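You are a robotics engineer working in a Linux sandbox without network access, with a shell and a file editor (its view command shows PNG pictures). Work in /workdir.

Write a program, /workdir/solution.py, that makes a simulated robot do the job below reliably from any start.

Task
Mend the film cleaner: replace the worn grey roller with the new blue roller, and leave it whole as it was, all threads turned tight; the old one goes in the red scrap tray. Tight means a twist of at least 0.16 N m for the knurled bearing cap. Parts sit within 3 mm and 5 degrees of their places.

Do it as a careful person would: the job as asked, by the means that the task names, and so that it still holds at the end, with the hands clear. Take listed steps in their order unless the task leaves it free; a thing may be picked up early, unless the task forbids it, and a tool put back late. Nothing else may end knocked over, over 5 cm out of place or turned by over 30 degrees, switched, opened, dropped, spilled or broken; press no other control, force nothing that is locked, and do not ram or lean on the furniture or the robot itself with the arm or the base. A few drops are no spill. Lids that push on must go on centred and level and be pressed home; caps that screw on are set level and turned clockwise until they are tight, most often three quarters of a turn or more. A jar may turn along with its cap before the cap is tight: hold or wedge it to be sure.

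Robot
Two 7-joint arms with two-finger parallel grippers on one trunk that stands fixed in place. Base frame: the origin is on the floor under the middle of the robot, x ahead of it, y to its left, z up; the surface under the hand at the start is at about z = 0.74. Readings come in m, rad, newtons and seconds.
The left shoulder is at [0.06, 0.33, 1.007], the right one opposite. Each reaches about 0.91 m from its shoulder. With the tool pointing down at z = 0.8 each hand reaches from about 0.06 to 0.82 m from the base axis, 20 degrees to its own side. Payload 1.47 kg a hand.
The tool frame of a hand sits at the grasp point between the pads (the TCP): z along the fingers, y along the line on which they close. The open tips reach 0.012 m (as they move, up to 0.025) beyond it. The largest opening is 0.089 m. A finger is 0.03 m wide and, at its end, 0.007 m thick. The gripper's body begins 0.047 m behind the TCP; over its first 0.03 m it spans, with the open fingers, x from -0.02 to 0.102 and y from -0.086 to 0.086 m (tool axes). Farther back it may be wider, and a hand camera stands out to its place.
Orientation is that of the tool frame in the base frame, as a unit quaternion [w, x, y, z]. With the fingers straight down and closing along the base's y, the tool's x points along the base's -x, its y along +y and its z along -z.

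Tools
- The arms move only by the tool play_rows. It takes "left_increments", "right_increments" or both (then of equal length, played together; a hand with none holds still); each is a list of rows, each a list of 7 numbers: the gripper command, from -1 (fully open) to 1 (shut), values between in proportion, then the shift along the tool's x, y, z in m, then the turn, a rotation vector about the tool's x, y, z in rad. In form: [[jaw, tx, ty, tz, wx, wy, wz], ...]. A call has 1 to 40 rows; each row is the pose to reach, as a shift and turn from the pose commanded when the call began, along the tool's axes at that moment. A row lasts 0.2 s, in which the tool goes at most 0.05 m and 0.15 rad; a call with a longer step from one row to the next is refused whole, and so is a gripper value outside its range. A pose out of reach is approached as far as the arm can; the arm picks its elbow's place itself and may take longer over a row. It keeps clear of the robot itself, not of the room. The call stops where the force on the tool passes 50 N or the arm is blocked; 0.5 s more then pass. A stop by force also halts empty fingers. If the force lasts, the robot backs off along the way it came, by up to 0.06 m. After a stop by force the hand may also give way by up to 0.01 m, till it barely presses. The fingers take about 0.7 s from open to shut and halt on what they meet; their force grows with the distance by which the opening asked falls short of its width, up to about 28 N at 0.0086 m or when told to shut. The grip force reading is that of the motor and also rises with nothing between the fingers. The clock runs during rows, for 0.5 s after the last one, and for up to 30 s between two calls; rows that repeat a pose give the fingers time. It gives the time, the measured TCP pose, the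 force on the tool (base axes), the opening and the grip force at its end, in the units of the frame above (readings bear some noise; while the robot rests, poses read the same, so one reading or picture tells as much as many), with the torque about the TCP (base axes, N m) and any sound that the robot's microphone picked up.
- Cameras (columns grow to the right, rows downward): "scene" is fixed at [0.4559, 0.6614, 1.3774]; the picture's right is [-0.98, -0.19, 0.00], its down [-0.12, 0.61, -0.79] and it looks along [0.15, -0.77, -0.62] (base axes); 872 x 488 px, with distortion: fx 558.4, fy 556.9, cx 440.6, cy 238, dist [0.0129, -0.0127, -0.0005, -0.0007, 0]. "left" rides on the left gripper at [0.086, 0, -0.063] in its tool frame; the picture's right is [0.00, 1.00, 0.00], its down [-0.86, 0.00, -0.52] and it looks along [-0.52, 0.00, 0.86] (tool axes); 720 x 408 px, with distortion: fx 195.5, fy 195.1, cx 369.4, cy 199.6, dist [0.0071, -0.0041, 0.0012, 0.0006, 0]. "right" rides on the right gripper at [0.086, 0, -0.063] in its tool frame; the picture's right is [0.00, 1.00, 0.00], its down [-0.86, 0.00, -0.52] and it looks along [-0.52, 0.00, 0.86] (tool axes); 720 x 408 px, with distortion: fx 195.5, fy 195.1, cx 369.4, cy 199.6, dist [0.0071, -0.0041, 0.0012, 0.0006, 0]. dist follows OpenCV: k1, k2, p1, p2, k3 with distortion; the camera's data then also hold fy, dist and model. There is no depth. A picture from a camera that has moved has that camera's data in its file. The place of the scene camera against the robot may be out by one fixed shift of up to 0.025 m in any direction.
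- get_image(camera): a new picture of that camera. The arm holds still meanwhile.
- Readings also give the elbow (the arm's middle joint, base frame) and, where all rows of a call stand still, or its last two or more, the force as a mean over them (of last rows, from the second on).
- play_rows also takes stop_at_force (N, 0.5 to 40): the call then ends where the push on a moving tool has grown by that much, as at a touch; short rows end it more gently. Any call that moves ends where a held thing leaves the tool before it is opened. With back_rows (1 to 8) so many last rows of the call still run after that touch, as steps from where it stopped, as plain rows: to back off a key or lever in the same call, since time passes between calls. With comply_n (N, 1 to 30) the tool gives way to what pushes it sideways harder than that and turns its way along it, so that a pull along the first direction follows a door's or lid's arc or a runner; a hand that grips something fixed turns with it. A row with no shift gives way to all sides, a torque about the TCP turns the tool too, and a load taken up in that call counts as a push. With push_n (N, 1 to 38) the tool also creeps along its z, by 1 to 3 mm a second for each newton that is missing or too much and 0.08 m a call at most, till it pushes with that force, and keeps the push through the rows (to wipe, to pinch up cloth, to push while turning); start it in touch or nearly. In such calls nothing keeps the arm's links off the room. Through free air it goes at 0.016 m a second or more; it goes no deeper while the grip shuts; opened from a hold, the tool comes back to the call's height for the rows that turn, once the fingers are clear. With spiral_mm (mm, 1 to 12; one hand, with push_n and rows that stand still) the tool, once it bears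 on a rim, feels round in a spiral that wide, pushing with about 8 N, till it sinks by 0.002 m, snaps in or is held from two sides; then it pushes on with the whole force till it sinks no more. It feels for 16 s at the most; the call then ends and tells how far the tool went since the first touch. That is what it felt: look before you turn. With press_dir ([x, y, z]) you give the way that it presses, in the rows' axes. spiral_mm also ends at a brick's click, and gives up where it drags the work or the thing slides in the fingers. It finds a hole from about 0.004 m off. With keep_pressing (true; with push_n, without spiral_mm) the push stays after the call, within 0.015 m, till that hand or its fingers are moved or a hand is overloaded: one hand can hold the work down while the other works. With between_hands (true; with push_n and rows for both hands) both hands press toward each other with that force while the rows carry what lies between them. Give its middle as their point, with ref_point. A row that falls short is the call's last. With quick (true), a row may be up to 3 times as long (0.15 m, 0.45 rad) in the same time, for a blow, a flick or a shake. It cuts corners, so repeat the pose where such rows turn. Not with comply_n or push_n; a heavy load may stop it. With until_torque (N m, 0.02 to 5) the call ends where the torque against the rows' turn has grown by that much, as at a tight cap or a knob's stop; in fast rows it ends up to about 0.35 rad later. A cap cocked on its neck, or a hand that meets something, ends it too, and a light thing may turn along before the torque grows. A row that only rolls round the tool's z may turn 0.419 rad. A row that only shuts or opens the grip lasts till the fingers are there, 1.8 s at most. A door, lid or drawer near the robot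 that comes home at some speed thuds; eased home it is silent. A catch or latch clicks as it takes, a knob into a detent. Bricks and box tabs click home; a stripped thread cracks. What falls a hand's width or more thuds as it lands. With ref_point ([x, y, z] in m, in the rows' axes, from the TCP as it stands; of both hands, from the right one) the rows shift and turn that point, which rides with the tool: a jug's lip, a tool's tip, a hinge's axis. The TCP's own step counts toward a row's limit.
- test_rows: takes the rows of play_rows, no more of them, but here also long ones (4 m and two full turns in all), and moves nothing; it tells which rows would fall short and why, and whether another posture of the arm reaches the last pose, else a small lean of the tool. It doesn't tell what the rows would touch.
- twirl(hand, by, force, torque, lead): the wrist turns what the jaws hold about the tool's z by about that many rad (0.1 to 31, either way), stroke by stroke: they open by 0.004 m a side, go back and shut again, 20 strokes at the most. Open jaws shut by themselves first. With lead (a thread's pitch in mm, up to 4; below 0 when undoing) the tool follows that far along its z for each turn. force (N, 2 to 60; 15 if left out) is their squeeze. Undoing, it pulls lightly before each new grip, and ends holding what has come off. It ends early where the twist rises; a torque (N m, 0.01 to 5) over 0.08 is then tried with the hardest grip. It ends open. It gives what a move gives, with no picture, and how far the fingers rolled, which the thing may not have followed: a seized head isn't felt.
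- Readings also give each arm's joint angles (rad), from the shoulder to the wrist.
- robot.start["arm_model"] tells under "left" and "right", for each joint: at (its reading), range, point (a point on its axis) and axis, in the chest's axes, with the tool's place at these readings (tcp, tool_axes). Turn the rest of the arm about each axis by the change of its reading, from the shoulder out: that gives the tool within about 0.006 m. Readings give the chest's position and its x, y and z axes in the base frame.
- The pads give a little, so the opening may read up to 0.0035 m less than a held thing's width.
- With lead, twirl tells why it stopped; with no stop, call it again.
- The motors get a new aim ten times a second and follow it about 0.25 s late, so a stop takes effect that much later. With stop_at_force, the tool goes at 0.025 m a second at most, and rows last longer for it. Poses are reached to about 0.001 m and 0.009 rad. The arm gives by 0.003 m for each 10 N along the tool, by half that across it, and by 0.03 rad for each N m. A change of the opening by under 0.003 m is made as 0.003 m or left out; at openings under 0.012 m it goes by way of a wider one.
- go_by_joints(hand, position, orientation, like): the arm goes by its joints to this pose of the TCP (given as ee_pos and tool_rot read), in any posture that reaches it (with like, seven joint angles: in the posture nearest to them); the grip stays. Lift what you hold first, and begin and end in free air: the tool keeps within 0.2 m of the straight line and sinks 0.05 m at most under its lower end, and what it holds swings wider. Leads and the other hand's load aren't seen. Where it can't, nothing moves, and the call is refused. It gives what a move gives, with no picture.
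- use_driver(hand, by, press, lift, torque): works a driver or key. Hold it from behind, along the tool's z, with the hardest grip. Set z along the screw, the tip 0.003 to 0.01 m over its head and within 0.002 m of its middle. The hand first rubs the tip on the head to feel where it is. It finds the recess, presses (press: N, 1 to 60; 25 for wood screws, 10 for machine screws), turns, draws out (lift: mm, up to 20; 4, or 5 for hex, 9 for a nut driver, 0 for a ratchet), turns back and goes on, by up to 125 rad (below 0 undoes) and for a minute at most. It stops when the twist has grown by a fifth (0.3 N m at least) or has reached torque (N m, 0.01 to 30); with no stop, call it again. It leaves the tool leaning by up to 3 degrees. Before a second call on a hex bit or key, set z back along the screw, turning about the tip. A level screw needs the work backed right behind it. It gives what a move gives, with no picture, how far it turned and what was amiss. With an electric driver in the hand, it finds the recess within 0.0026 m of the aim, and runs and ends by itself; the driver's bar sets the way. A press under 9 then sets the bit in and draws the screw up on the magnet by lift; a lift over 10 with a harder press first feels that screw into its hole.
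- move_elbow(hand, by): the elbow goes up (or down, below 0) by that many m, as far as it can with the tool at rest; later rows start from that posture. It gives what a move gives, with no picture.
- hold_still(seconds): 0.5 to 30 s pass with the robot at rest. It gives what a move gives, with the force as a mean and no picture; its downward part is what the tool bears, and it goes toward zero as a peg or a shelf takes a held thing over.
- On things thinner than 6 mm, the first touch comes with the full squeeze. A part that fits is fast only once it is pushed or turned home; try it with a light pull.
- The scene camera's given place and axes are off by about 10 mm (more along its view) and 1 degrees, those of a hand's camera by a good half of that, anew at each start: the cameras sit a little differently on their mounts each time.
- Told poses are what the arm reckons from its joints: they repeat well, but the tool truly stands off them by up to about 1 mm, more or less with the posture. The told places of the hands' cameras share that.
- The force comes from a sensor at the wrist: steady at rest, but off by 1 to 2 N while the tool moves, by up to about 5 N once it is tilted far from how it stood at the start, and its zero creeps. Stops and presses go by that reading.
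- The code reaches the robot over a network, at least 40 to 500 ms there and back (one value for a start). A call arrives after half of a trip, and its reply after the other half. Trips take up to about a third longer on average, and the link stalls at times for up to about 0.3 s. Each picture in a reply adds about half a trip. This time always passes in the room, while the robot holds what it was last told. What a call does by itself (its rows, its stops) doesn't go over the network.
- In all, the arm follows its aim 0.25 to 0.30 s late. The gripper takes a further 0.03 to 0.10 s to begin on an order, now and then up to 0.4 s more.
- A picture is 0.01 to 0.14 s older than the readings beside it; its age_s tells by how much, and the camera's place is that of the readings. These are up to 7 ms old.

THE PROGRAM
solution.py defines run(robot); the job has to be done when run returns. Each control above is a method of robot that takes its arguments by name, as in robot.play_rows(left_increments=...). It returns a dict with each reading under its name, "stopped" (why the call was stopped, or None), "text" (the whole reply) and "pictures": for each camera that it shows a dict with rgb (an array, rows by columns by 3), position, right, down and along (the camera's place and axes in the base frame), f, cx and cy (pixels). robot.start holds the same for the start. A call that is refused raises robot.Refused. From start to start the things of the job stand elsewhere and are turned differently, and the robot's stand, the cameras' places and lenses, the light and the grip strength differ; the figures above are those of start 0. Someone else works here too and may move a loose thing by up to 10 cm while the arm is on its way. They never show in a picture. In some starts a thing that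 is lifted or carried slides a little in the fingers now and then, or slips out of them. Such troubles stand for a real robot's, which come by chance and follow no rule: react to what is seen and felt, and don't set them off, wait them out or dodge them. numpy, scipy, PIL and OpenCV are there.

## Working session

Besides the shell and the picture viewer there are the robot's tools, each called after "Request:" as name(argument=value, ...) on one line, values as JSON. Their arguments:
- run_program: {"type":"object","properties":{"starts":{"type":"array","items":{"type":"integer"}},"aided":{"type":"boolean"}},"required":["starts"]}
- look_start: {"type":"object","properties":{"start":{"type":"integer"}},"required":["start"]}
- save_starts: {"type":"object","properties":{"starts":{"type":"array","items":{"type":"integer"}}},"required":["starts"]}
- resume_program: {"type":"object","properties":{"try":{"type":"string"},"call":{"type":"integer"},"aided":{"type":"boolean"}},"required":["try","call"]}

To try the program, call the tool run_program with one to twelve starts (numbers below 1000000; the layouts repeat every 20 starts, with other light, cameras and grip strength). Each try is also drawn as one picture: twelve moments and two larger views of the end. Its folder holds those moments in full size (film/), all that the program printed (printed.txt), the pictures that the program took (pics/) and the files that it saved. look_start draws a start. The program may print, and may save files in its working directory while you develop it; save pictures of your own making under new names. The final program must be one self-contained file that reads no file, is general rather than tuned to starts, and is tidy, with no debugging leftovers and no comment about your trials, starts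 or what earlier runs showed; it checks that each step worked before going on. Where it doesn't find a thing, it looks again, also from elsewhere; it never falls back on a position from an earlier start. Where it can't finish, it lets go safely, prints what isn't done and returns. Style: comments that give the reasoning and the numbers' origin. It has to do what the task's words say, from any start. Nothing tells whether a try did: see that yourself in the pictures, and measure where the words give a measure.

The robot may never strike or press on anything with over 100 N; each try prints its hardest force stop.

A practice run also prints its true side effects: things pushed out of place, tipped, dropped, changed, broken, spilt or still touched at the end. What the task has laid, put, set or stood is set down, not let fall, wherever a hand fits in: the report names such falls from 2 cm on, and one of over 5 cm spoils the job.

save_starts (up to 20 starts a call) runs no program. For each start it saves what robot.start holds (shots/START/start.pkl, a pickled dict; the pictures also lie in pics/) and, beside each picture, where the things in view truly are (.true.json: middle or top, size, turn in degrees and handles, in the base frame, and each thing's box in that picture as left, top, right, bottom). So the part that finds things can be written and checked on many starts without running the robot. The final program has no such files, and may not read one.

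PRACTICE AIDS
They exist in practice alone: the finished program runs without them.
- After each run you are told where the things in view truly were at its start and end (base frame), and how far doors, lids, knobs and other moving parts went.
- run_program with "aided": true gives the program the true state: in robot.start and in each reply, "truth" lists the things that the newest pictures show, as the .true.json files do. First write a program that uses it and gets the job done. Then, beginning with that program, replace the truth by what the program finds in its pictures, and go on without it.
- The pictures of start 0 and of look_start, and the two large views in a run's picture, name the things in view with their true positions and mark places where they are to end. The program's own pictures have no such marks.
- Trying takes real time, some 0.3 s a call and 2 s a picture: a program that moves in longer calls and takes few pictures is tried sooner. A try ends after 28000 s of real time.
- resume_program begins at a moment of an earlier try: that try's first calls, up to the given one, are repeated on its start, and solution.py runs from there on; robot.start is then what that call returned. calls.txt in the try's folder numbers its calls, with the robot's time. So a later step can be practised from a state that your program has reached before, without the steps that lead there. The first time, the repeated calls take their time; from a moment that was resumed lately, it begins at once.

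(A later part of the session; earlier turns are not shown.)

View /workdir/runs/026_start1018/film.png

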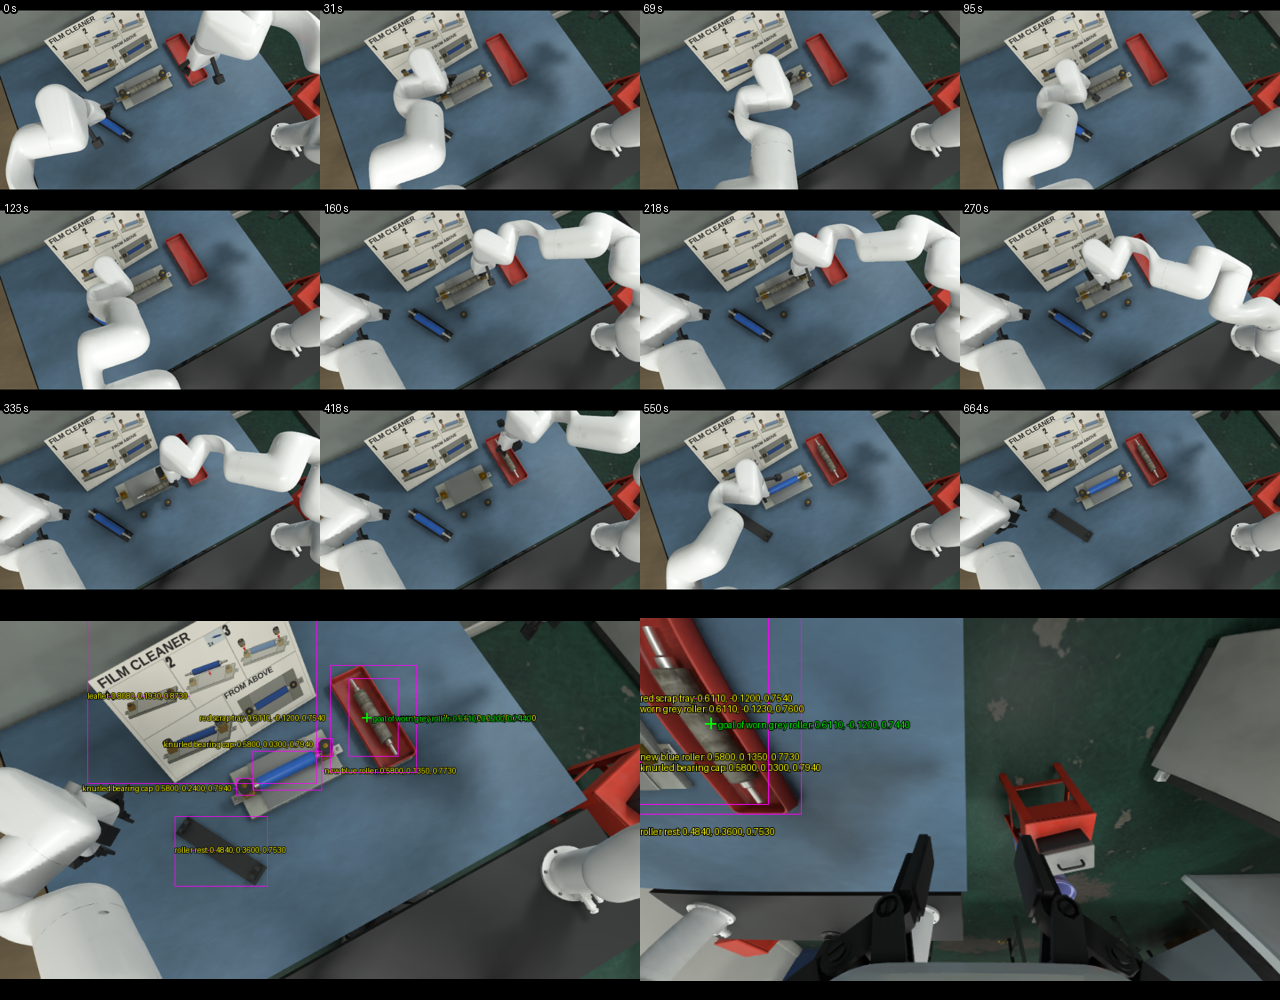

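View /workdir/runs/026_start1014/film.png

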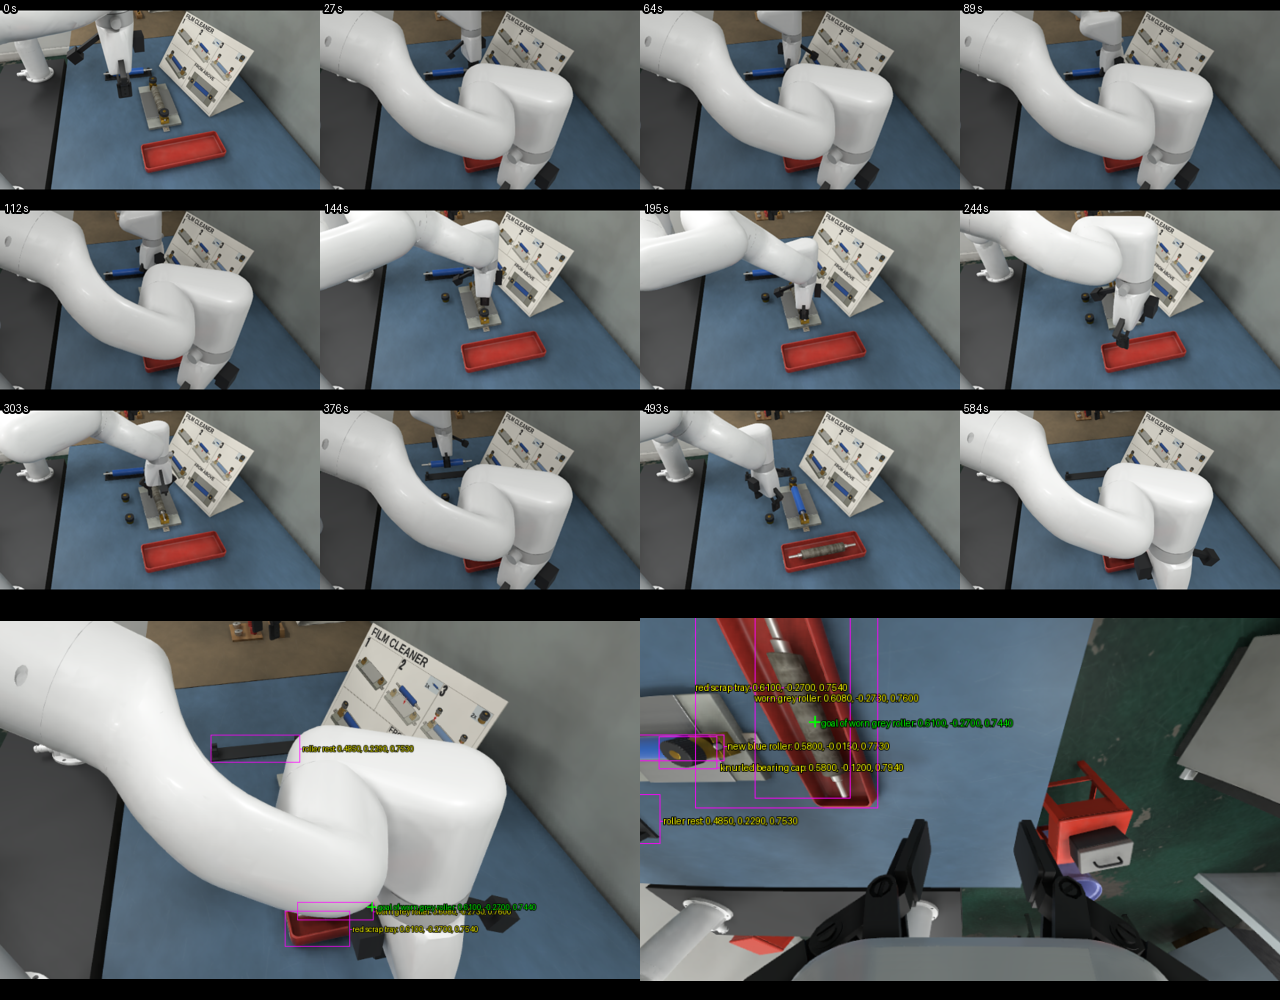

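Request:
run_program(starts=[1024,1025,1026,1027,1028,1029,1030,1031,1032,1033,1034,1035])

```text
start 1024: the program ran to its end; ended at 584 s after 258 calls; force stops 0; side effects: none; picture: runs/027_start1024/film.png
truly, at the start (base frame, m): new blue roller middle [0.591, 0.295, 0.764], turned 12.0 degrees; knurled bearing cap middle [0.68, 0.14, 0.794], turned -90.0 degrees; knurled bearing cap middle [0.68, -0.07, 0.794], turned -90.0 degrees; worn grey roller middle [0.68, 0.035, 0.773], turned -90.0 degrees; red scrap tray top [0.71, -0.22, 0.744], turned 180.0 degrees; roller rest middle [0.59, 0.296, 0.753], turned 12.0 degrees; red scrap tray middle [0.71, -0.22, 0.754], turned 180.0 degrees
truly, at the end (base frame, m): new blue roller middle [0.68, 0.034, 0.773], turned 90.0 degrees; knurled bearing cap middle [0.68, 0.14, 0.794], turned 0.0 degrees; knurled bearing cap middle [0.68, -0.07, 0.794], turned 9.0 degrees; worn grey roller middle [0.71, -0.22, 0.76], turned 0.0 degrees; red scrap tray top [0.711, -0.22, 0.744], turned 180.0 degrees; roller rest middle [0.591, 0.295, 0.753], turned 11.0 degrees; red scrap tray middle [0.711, -0.22, 0.754], turned 180.0 degrees
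The left cap is tight at 0.28 N m.
The right cap is tight at 0.25 N m.
The film cleaner is mended.

start 1025: the program ran to its end; ended at 565 s after 248 calls; force stops 0; side effects: none; picture: runs/027_start1025/film.png
truly, at the start (base frame, m): new blue roller middle [0.49, 0.27, 0.764], turned -1.0 degrees; knurled bearing cap middle [0.58, 0.14, 0.794], turned -90.0 degrees; knurled bearing cap middle [0.58, -0.07, 0.794], turned -90.0 degrees; worn grey roller middle [0.58, 0.035, 0.773], turned -90.0 degrees; red scrap tray top [0.61, -0.22, 0.744], turned 180.0 degrees; red scrap tray middle [0.61, -0.22, 0.754], turned 180.0 degrees; roller rest middle [0.49, 0.271, 0.753], turned -1.0 degrees
truly, at the end (base frame, m): new blue roller middle [0.58, 0.035, 0.773], turned 90.0 degrees; knurled bearing cap middle [0.58, 0.14, 0.794], turned 11.0 degrees; knurled bearing cap middle [0.58, -0.07, 0.794], turned 8.0 degrees; worn grey roller middle [0.61, -0.225, 0.76], turned 0.0 degrees; red scrap tray top [0.611, -0.22, 0.744], turned 180.0 degrees; roller rest middle [0.49, 0.271, 0.753], turned -1.0 degrees; red scrap tray middle [0.611, -0.22, 0.754], turned 180.0 degrees
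The left cap is tight at 0.27 N m.
The right cap is tight at 0.28 N m.
The film cleaner is mended.

start 1026: the program ran to its end; ended at 589 s after 256 calls; force stops 0; side effects: none; picture: runs/027_start1026/film.png
truly, at the start (base frame, m): new blue roller middle [0.541, 0.387, 0.764], turned -8.0 degrees; knurled bearing cap middle [0.63, 0.24, 0.794], turned -90.0 degrees; knurled bearing cap middle [0.63, 0.03, 0.794], turned -90.0 degrees; worn grey roller middle [0.63, 0.135, 0.773], turned -90.0 degrees; red scrap tray top [0.66, -0.12, 0.744], turned 180.0 degrees; red scrap tray middle [0.66, -0.12, 0.754], turned 180.0 degrees; roller rest middle [0.541, 0.389, 0.753], turned -8.0 degrees
truly, at the end (base frame, m): new blue roller middle [0.63, 0.134, 0.773], turned 90.0 degrees; knurled bearing cap middle [0.63, 0.24, 0.794], turned 6.0 degrees; knurled bearing cap middle [0.63, 0.03, 0.794], turned 11.0 degrees; worn grey roller middle [0.659, -0.125, 0.76], turned 0.0 degrees; red scrap tray top [0.66, -0.12, 0.744], turned 180.0 degrees; roller rest middle [0.541, 0.389, 0.753], turned -7.0 degrees; red scrap tray middle [0.66, -0.12, 0.754], turned 180.0 degrees; leaflet middle [0.881, 0.214, 0.873], turned -106.0 degrees
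The left cap is tight at 0.25 N m.
The right cap is tight at 0.28 N m.
The film cleaner is mended.

start 1027: the program ran to its end; ended at 603 s after 248 calls; force stops 0; side effects: none; picture: runs/027_start1027/film.png
truly, at the start (base frame, m): new blue roller middle [0.636, 0.309, 0.764], turned -12.0 degrees; knurled bearing cap middle [0.63, 0.14, 0.794], turned -90.0 degrees; knurled bearing cap middle [0.63, -0.07, 0.794], turned -90.0 degrees; worn grey roller middle [0.63, 0.035, 0.773], turned -90.0 degrees; red scrap tray top [0.66, -0.22, 0.744], turned 180.0 degrees; roller rest middle [0.636, 0.31, 0.753], turned -12.0 degrees
truly, at the end (base frame, m): new blue roller middle [0.63, 0.035, 0.773], turned 90.0 degrees; knurled bearing cap middle [0.63, 0.14, 0.794], turned 13.0 degrees; knurled bearing cap middle [0.63, -0.07, 0.794], turned 11.0 degrees; worn grey roller middle [0.661, -0.223, 0.76], turned 0.0 degrees; red scrap tray top [0.661, -0.22, 0.744], turned 180.0 degrees; roller rest middle [0.636, 0.31, 0.753], turned -12.0 degrees; red scrap tray middle [0.661, -0.22, 0.754], turned 180.0 degrees
The left cap is tight at 0.25 N m.
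The right cap is tight at 0.25 N m.
The film cleaner is mended.

start 1028: the program ran to its end; ended at 478 s after 248 calls; force stops 0; side effects: none; picture: runs/027_start1028/film.png
truly, at the start (base frame, m): new blue roller middle [0.614, 0.26, 0.764], turned 22.0 degrees; knurled bearing cap middle [0.58, 0.09, 0.794], turned -90.0 degrees; knurled bearing cap middle [0.58, -0.12, 0.794], turned -90.0 degrees; worn grey roller middle [0.58, -0.015, 0.773], turned -90.0 degrees; red scrap tray top [0.61, -0.27, 0.744], turned 180.0 degrees; roller rest middle [0.614, 0.261, 0.753], turned 22.0 degrees; red scrap tray middle [0.61, -0.27, 0.754], turned 180.0 degrees
truly, at the end (base frame, m): new blue roller middle [0.58, -0.015, 0.773], turned 90.0 degrees; knurled bearing cap middle [0.58, 0.09, 0.794], turned 11.0 degrees; knurled bearing cap middle [0.58, -0.12, 0.794], turned 10.0 degrees; worn grey roller middle [0.61, -0.274, 0.76], turned 0.0 degrees; red scrap tray top [0.611, -0.27, 0.744], turned 180.0 degrees; red scrap tray middle [0.611, -0.27, 0.754], turned 180.0 degrees; roller rest middle [0.613, 0.262, 0.753], turned 22.0 degrees
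The left cap is tight at 0.28 N m.
The right cap is tight at 0.26 N m.
The film cleaner is mended.

start 1029: the program ran to its end; ended at 506 s after 260 calls; force stops 0; side effects: none; picture: runs/027_start1029/film.png
truly, at the start (base frame, m): new blue roller middle [0.555, 0.146, 0.764], turned -1.0 degrees; knurled bearing cap middle [0.58, 0.04, 0.794], turned -90.0 degrees; knurled bearing cap middle [0.58, -0.17, 0.794], turned -90.0 degrees; worn grey roller middle [0.58, -0.065, 0.773], turned -90.0 degrees; red scrap tray top [0.61, -0.32, 0.744], turned 180.0 degrees; roller rest middle [0.555, 0.147, 0.753], turned -1.0 degrees; red scrap tray middle [0.61, -0.32, 0.754], turned 180.0 degrees
truly, at the end (base frame, m): new blue roller middle [0.58, -0.064, 0.773], turned 90.0 degrees; knurled bearing cap middle [0.58, 0.04, 0.794], turned 12.0 degrees; knurled bearing cap middle [0.58, -0.17, 0.794], turned 4.0 degrees; worn grey roller middle [0.609, -0.321, 0.76], turned 0.0 degrees; red scrap tray top [0.611, -0.32, 0.744], turned 180.0 degrees; red scrap tray middle [0.611, -0.32, 0.754], turned 180.0 degrees; roller rest middle [0.555, 0.148, 0.753], turned -1.0 degrees; thick gold punch middle [0.655, 0.881, 0.764], turned -90.0 degrees
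The left cap is tight at 0.29 N m.
The right cap is tight at 0.29 N m.
The film cleaner is mended.

start 1030: the program ran to its end; ended at 498 s after 259 calls; force stops 0; side effects: none; picture: runs/027_start1030/film.png
truly, at the start (base frame, m): new blue roller middle [0.506, 0.213, 0.764], turned 18.0 degrees; knurled bearing cap middle [0.58, 0.09, 0.794], turned -90.0 degrees; knurled bearing cap middle [0.58, -0.12, 0.794], turned -90.0 degrees; worn grey roller middle [0.58, -0.015, 0.773], turned -90.0 degrees; red scrap tray top [0.61, -0.27, 0.744], turned 180.0 degrees; roller rest middle [0.506, 0.215, 0.753], turned 18.0 degrees; red scrap tray middle [0.61, -0.27, 0.754], turned 180.0 degrees; leaflet middle [0.777, 0.031, 0.873], turned -92.0 degrees
truly, at the end (base frame, m): new blue roller middle [0.58, -0.015, 0.773], turned 90.0 degrees; knurled bearing cap middle [0.58, 0.09, 0.794], turned 0.0 degrees; knurled bearing cap middle [0.58, -0.12, 0.794], turned 9.0 degrees; worn grey roller middle [0.61, -0.273, 0.76], turned 0.0 degrees; red scrap tray top [0.611, -0.27, 0.744], turned 180.0 degrees; red scrap tray middle [0.611, -0.27, 0.754], turned 180.0 degrees; roller rest middle [0.506, 0.214, 0.753], turned 18.0 degrees
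The left cap is tight at 0.27 N m.
The right cap is tight at 0.27 N m.
The film cleaner is mended.

start 1031: the program ran to its end; ended at 487 s after 251 calls; force stops 0; side effects: none; picture: runs/027_start1031/film.png
truly, at the start (base frame, m): new blue roller middle [0.643, 0.278, 0.764], turned -32.0 degrees; knurled bearing cap middle [0.58, 0.14, 0.794], turned -90.0 degrees; knurled bearing cap middle [0.58, -0.07, 0.794], turned -90.0 degrees; worn grey roller middle [0.58, 0.035, 0.773], turned -90.0 degrees; red scrap tray top [0.61, -0.22, 0.744], turned 180.0 degrees; red scrap tray middle [0.61, -0.22, 0.754], turned 180.0 degrees; roller rest middle [0.643, 0.279, 0.753], turned -32.0 degrees
truly, at the end (base frame, m): new blue roller middle [0.58, 0.035, 0.773], turned 90.0 degrees; knurled bearing cap middle [0.58, 0.14, 0.794], turned 11.0 degrees; knurled bearing cap middle [0.58, -0.07, 0.794], turned 8.0 degrees; worn grey roller middle [0.609, -0.222, 0.76], turned 0.0 degrees; red scrap tray top [0.611, -0.22, 0.744], turned 180.0 degrees; roller rest middle [0.642, 0.277, 0.753], turned -32.0 degrees; red scrap tray middle [0.611, -0.22, 0.754], turned 180.0 degrees
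The left cap is tight at 0.27 N m.
The right cap is tight at 0.26 N m.
The film cleaner is mended.

start 1032: the program ran to its end; ended at 564 s after 277 calls; force stops 0; side effects: none; picture: runs/027_start1032/film.png
truly, at the start (base frame, m): new blue roller middle [0.514, 0.394, 0.764], turned -7.0 degrees; knurled bearing cap middle [0.63, 0.24, 0.794], turned -90.0 degrees; knurled bearing cap middle [0.63, 0.03, 0.794], turned -90.0 degrees; worn grey roller middle [0.63, 0.135, 0.773], turned -90.0 degrees; red scrap tray top [0.66, -0.12, 0.744], turned 180.0 degrees; roller rest middle [0.514, 0.396, 0.753], turned -7.0 degrees; red scrap tray middle [0.66, -0.12, 0.754], turned 180.0 degrees; leaflet middle [0.859, 0.202, 0.873], turned -106.0 degrees
truly, at the end (base frame, m): new blue roller middle [0.63, 0.134, 0.773], turned 90.0 degrees; knurled bearing cap middle [0.63, 0.24, 0.794], turned 8.0 degrees; knurled bearing cap middle [0.63, 0.03, 0.794], turned 16.0 degrees; worn grey roller middle [0.659, -0.125, 0.76], turned 0.0 degrees; red scrap tray top [0.661, -0.12, 0.744], turned 180.0 degrees; roller rest middle [0.52, 0.397, 0.753], turned -6.0 degrees; leaflet middle [0.859, 0.202, 0.873], turned -106.0 degrees; red scrap tray middle [0.661, -0.12, 0.754], turned 180.0 degrees
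Trying to fit the blue roller: the part slipped out of the fingers.
The left cap is tight at 0.29 N m.
The right cap is tight at 0.24 N m.
The film cleaner is mended.

start 1033: the program ran to its end; ended at 508 s after 267 calls; force stops 0; side effects: none; picture: runs/027_start1033/film.png
truly, at the start (base frame, m): new blue roller middle [0.633, 0.189, 0.764], turned 32.0 degrees; knurled bearing cap middle [0.63, 0.04, 0.794], turned -90.0 degrees; knurled bearing cap middle [0.63, -0.17, 0.794], turned -90.0 degrees; worn grey roller middle [0.63, -0.065, 0.773], turned -90.0 degrees; red scrap tray top [0.66, -0.32, 0.744], turned 180.0 degrees; roller rest middle [0.633, 0.19, 0.753], turned 32.0 degrees; red scrap tray middle [0.66, -0.32, 0.754], turned 180.0 degrees
truly, at the end (base frame, m): new blue roller middle [0.63, -0.064, 0.773], turned 90.0 degrees; knurled bearing cap middle [0.63, 0.04, 0.794], turned -2.0 degrees; knurled bearing cap middle [0.63, -0.17, 0.794], turned 10.0 degrees; worn grey roller middle [0.661, -0.324, 0.76], turned 0.0 degrees; red scrap tray top [0.661, -0.32, 0.744], turned 180.0 degrees; red scrap tray middle [0.661, -0.32, 0.754], turned 180.0 degrees; roller rest middle [0.632, 0.191, 0.753], turned 32.0 degrees
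Trying to fit the blue roller: the part slipped out of the fingers.
The left cap is tight at 0.25 N m.
The right cap is tight at 0.27 N m.
The film cleaner is mended.

start 1034: the program ran to its end; ended at 567 s after 258 calls; force stops 0; side effects: none; picture: runs/027_start1034/film.png
truly, at the start (base frame, m): new blue roller middle [0.485, 0.228, 0.764], turned -3.0 degrees; knurled bearing cap middle [0.58, 0.09, 0.794], turned -90.0 degrees; knurled bearing cap middle [0.58, -0.12, 0.794], turned -90.0 degrees; worn grey roller middle [0.58, -0.015, 0.773], turned -90.0 degrees; red scrap tray top [0.61, -0.27, 0.744], turned 180.0 degrees; red scrap tray middle [0.61, -0.27, 0.754], turned 180.0 degrees; roller rest middle [0.485, 0.23, 0.753], turned -3.0 degrees; leaflet middle [0.801, 0.097, 0.873], turned -74.0 degrees
truly, at the end (base frame, m): new blue roller middle [0.58, -0.016, 0.773], turned 90.0 degrees; knurled bearing cap middle [0.58, 0.09, 0.794], turned 9.0 degrees; knurled bearing cap middle [0.58, -0.12, 0.794], turned 19.0 degrees; worn grey roller middle [0.609, -0.273, 0.76], turned 0.0 degrees; red scrap tray top [0.611, -0.27, 0.744], turned 180.0 degrees; red scrap tray middle [0.611, -0.27, 0.754], turned 180.0 degrees; roller rest middle [0.485, 0.231, 0.753], turned -3.0 degrees
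The left cap is tight at 0.31 N m.
The right cap is tight at 0.28 N m.
The film cleaner is mended.

start 1035: the program ran to its end; ended at 473 s after 249 calls; force stops 0; side effects: none; picture: runs/027_start1035/film.png
truly, at the start (base frame, m): new blue roller middle [0.605, 0.278, 0.764], turned -11.0 degrees; knurled bearing cap middle [0.63, 0.19, 0.794], turned -90.0 degrees; knurled bearing cap middle [0.63, -0.02, 0.794], turned -90.0 degrees; worn grey roller middle [0.63, 0.085, 0.773], turned -90.0 degrees; red scrap tray top [0.66, -0.17, 0.744], turned 180.0 degrees; roller rest middle [0.605, 0.28, 0.753], turned -11.0 degrees
truly, at the end (base frame, m): new blue roller middle [0.63, 0.084, 0.773], turned 90.0 degrees; knurled bearing cap middle [0.63, 0.19, 0.794], turned 19.0 degrees; knurled bearing cap middle [0.63, -0.02, 0.794], turned 8.0 degrees; worn grey roller middle [0.66, -0.173, 0.76], turned 0.0 degrees; red scrap tray top [0.661, -0.17, 0.744], turned 180.0 degrees; roller rest middle [0.605, 0.279, 0.753], turned -11.0 degrees; red scrap tray middle [0.661, -0.17, 0.754], turned 180.0 degrees
The left cap is tight at 0.25 N m.
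The right cap is tight at 0.25 N m.
The film cleaner is mended.
```

View /workdir/runs/027_start1032/film.png

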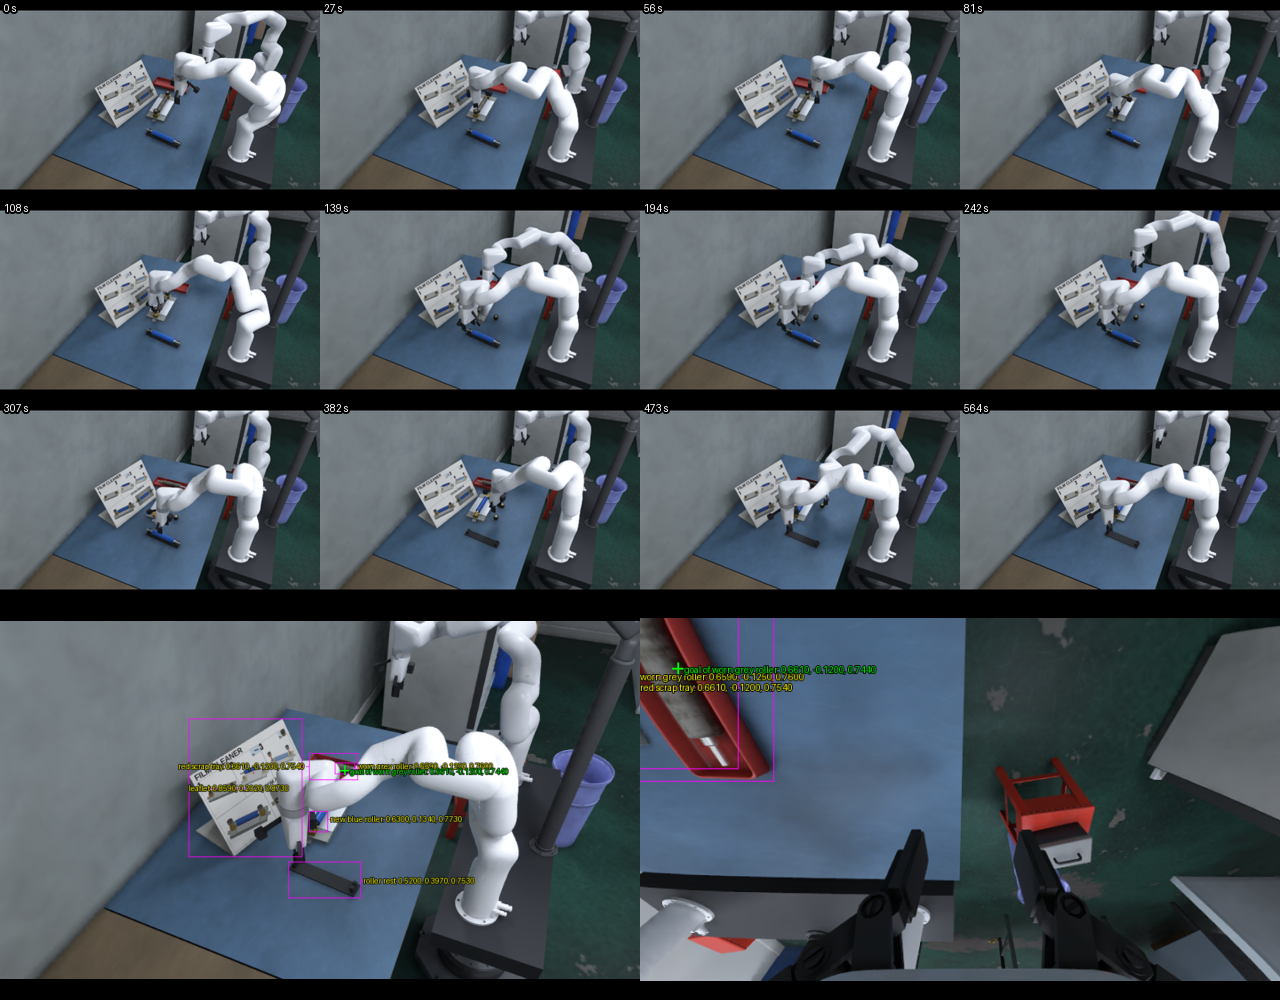

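View /workdir/runs/027_start1033/film.png

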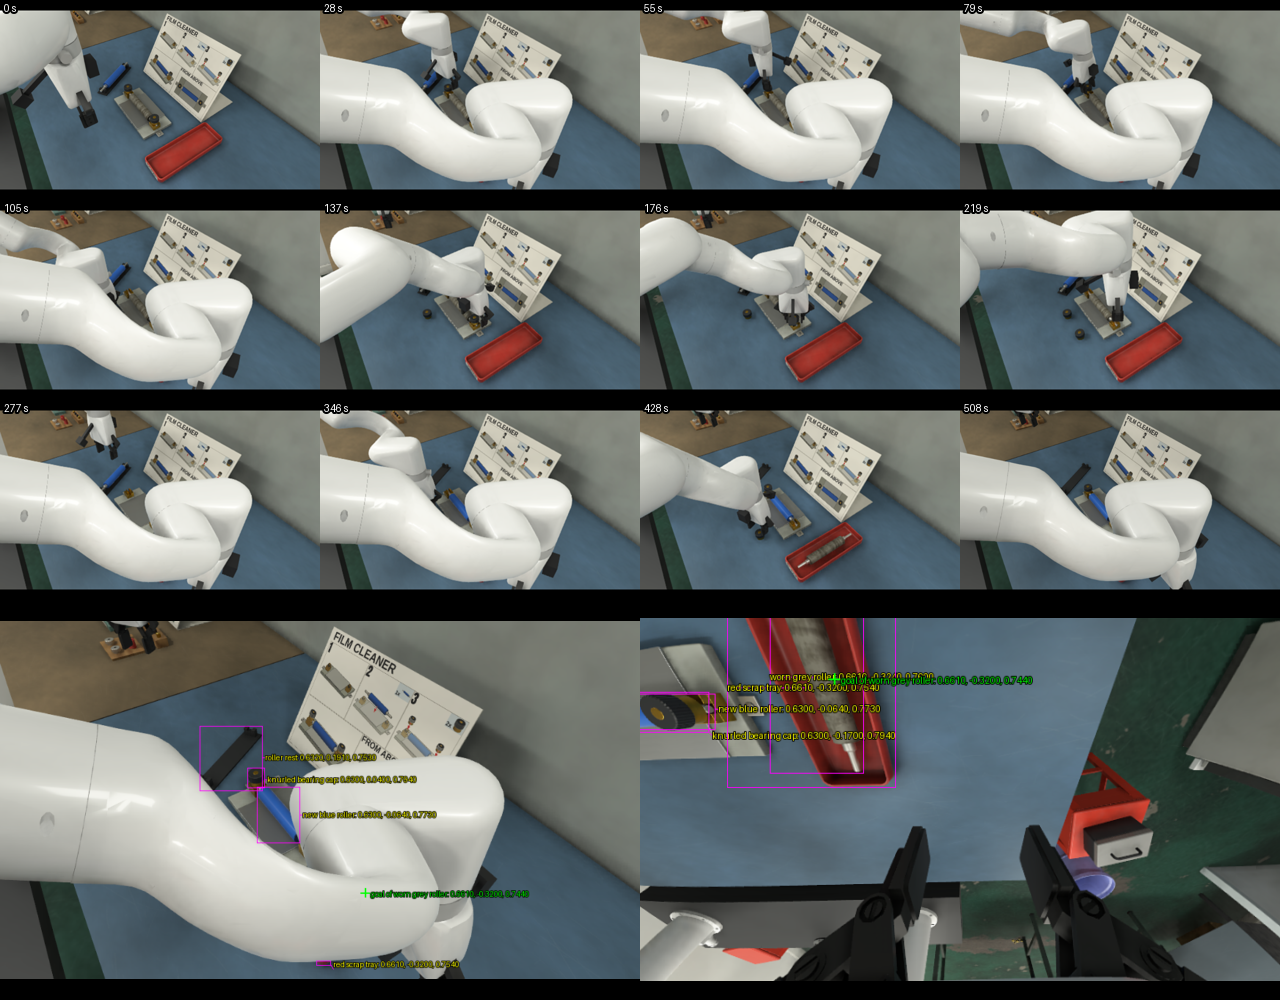

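```bash
cd /workdir && cmp w/sol.py solution.py && echo same && grep -nE "truth|pickle|imwrite|\.save|json|sleep|[^._a-z]open\(" solution.py; grep -n "print(" solution.py
```

```text
same
485:    def open(self, opening):
876:        print(f"The {hand.name} cap is tight at {twist:.2f} N m.")
1037:                print(f"Trying to {what}: {trouble}.")
1056:            print("Not done: " + "; ".join(what for what, _, _ in steps) + ".")
1058:            print("The film cleaner is mended.")
```

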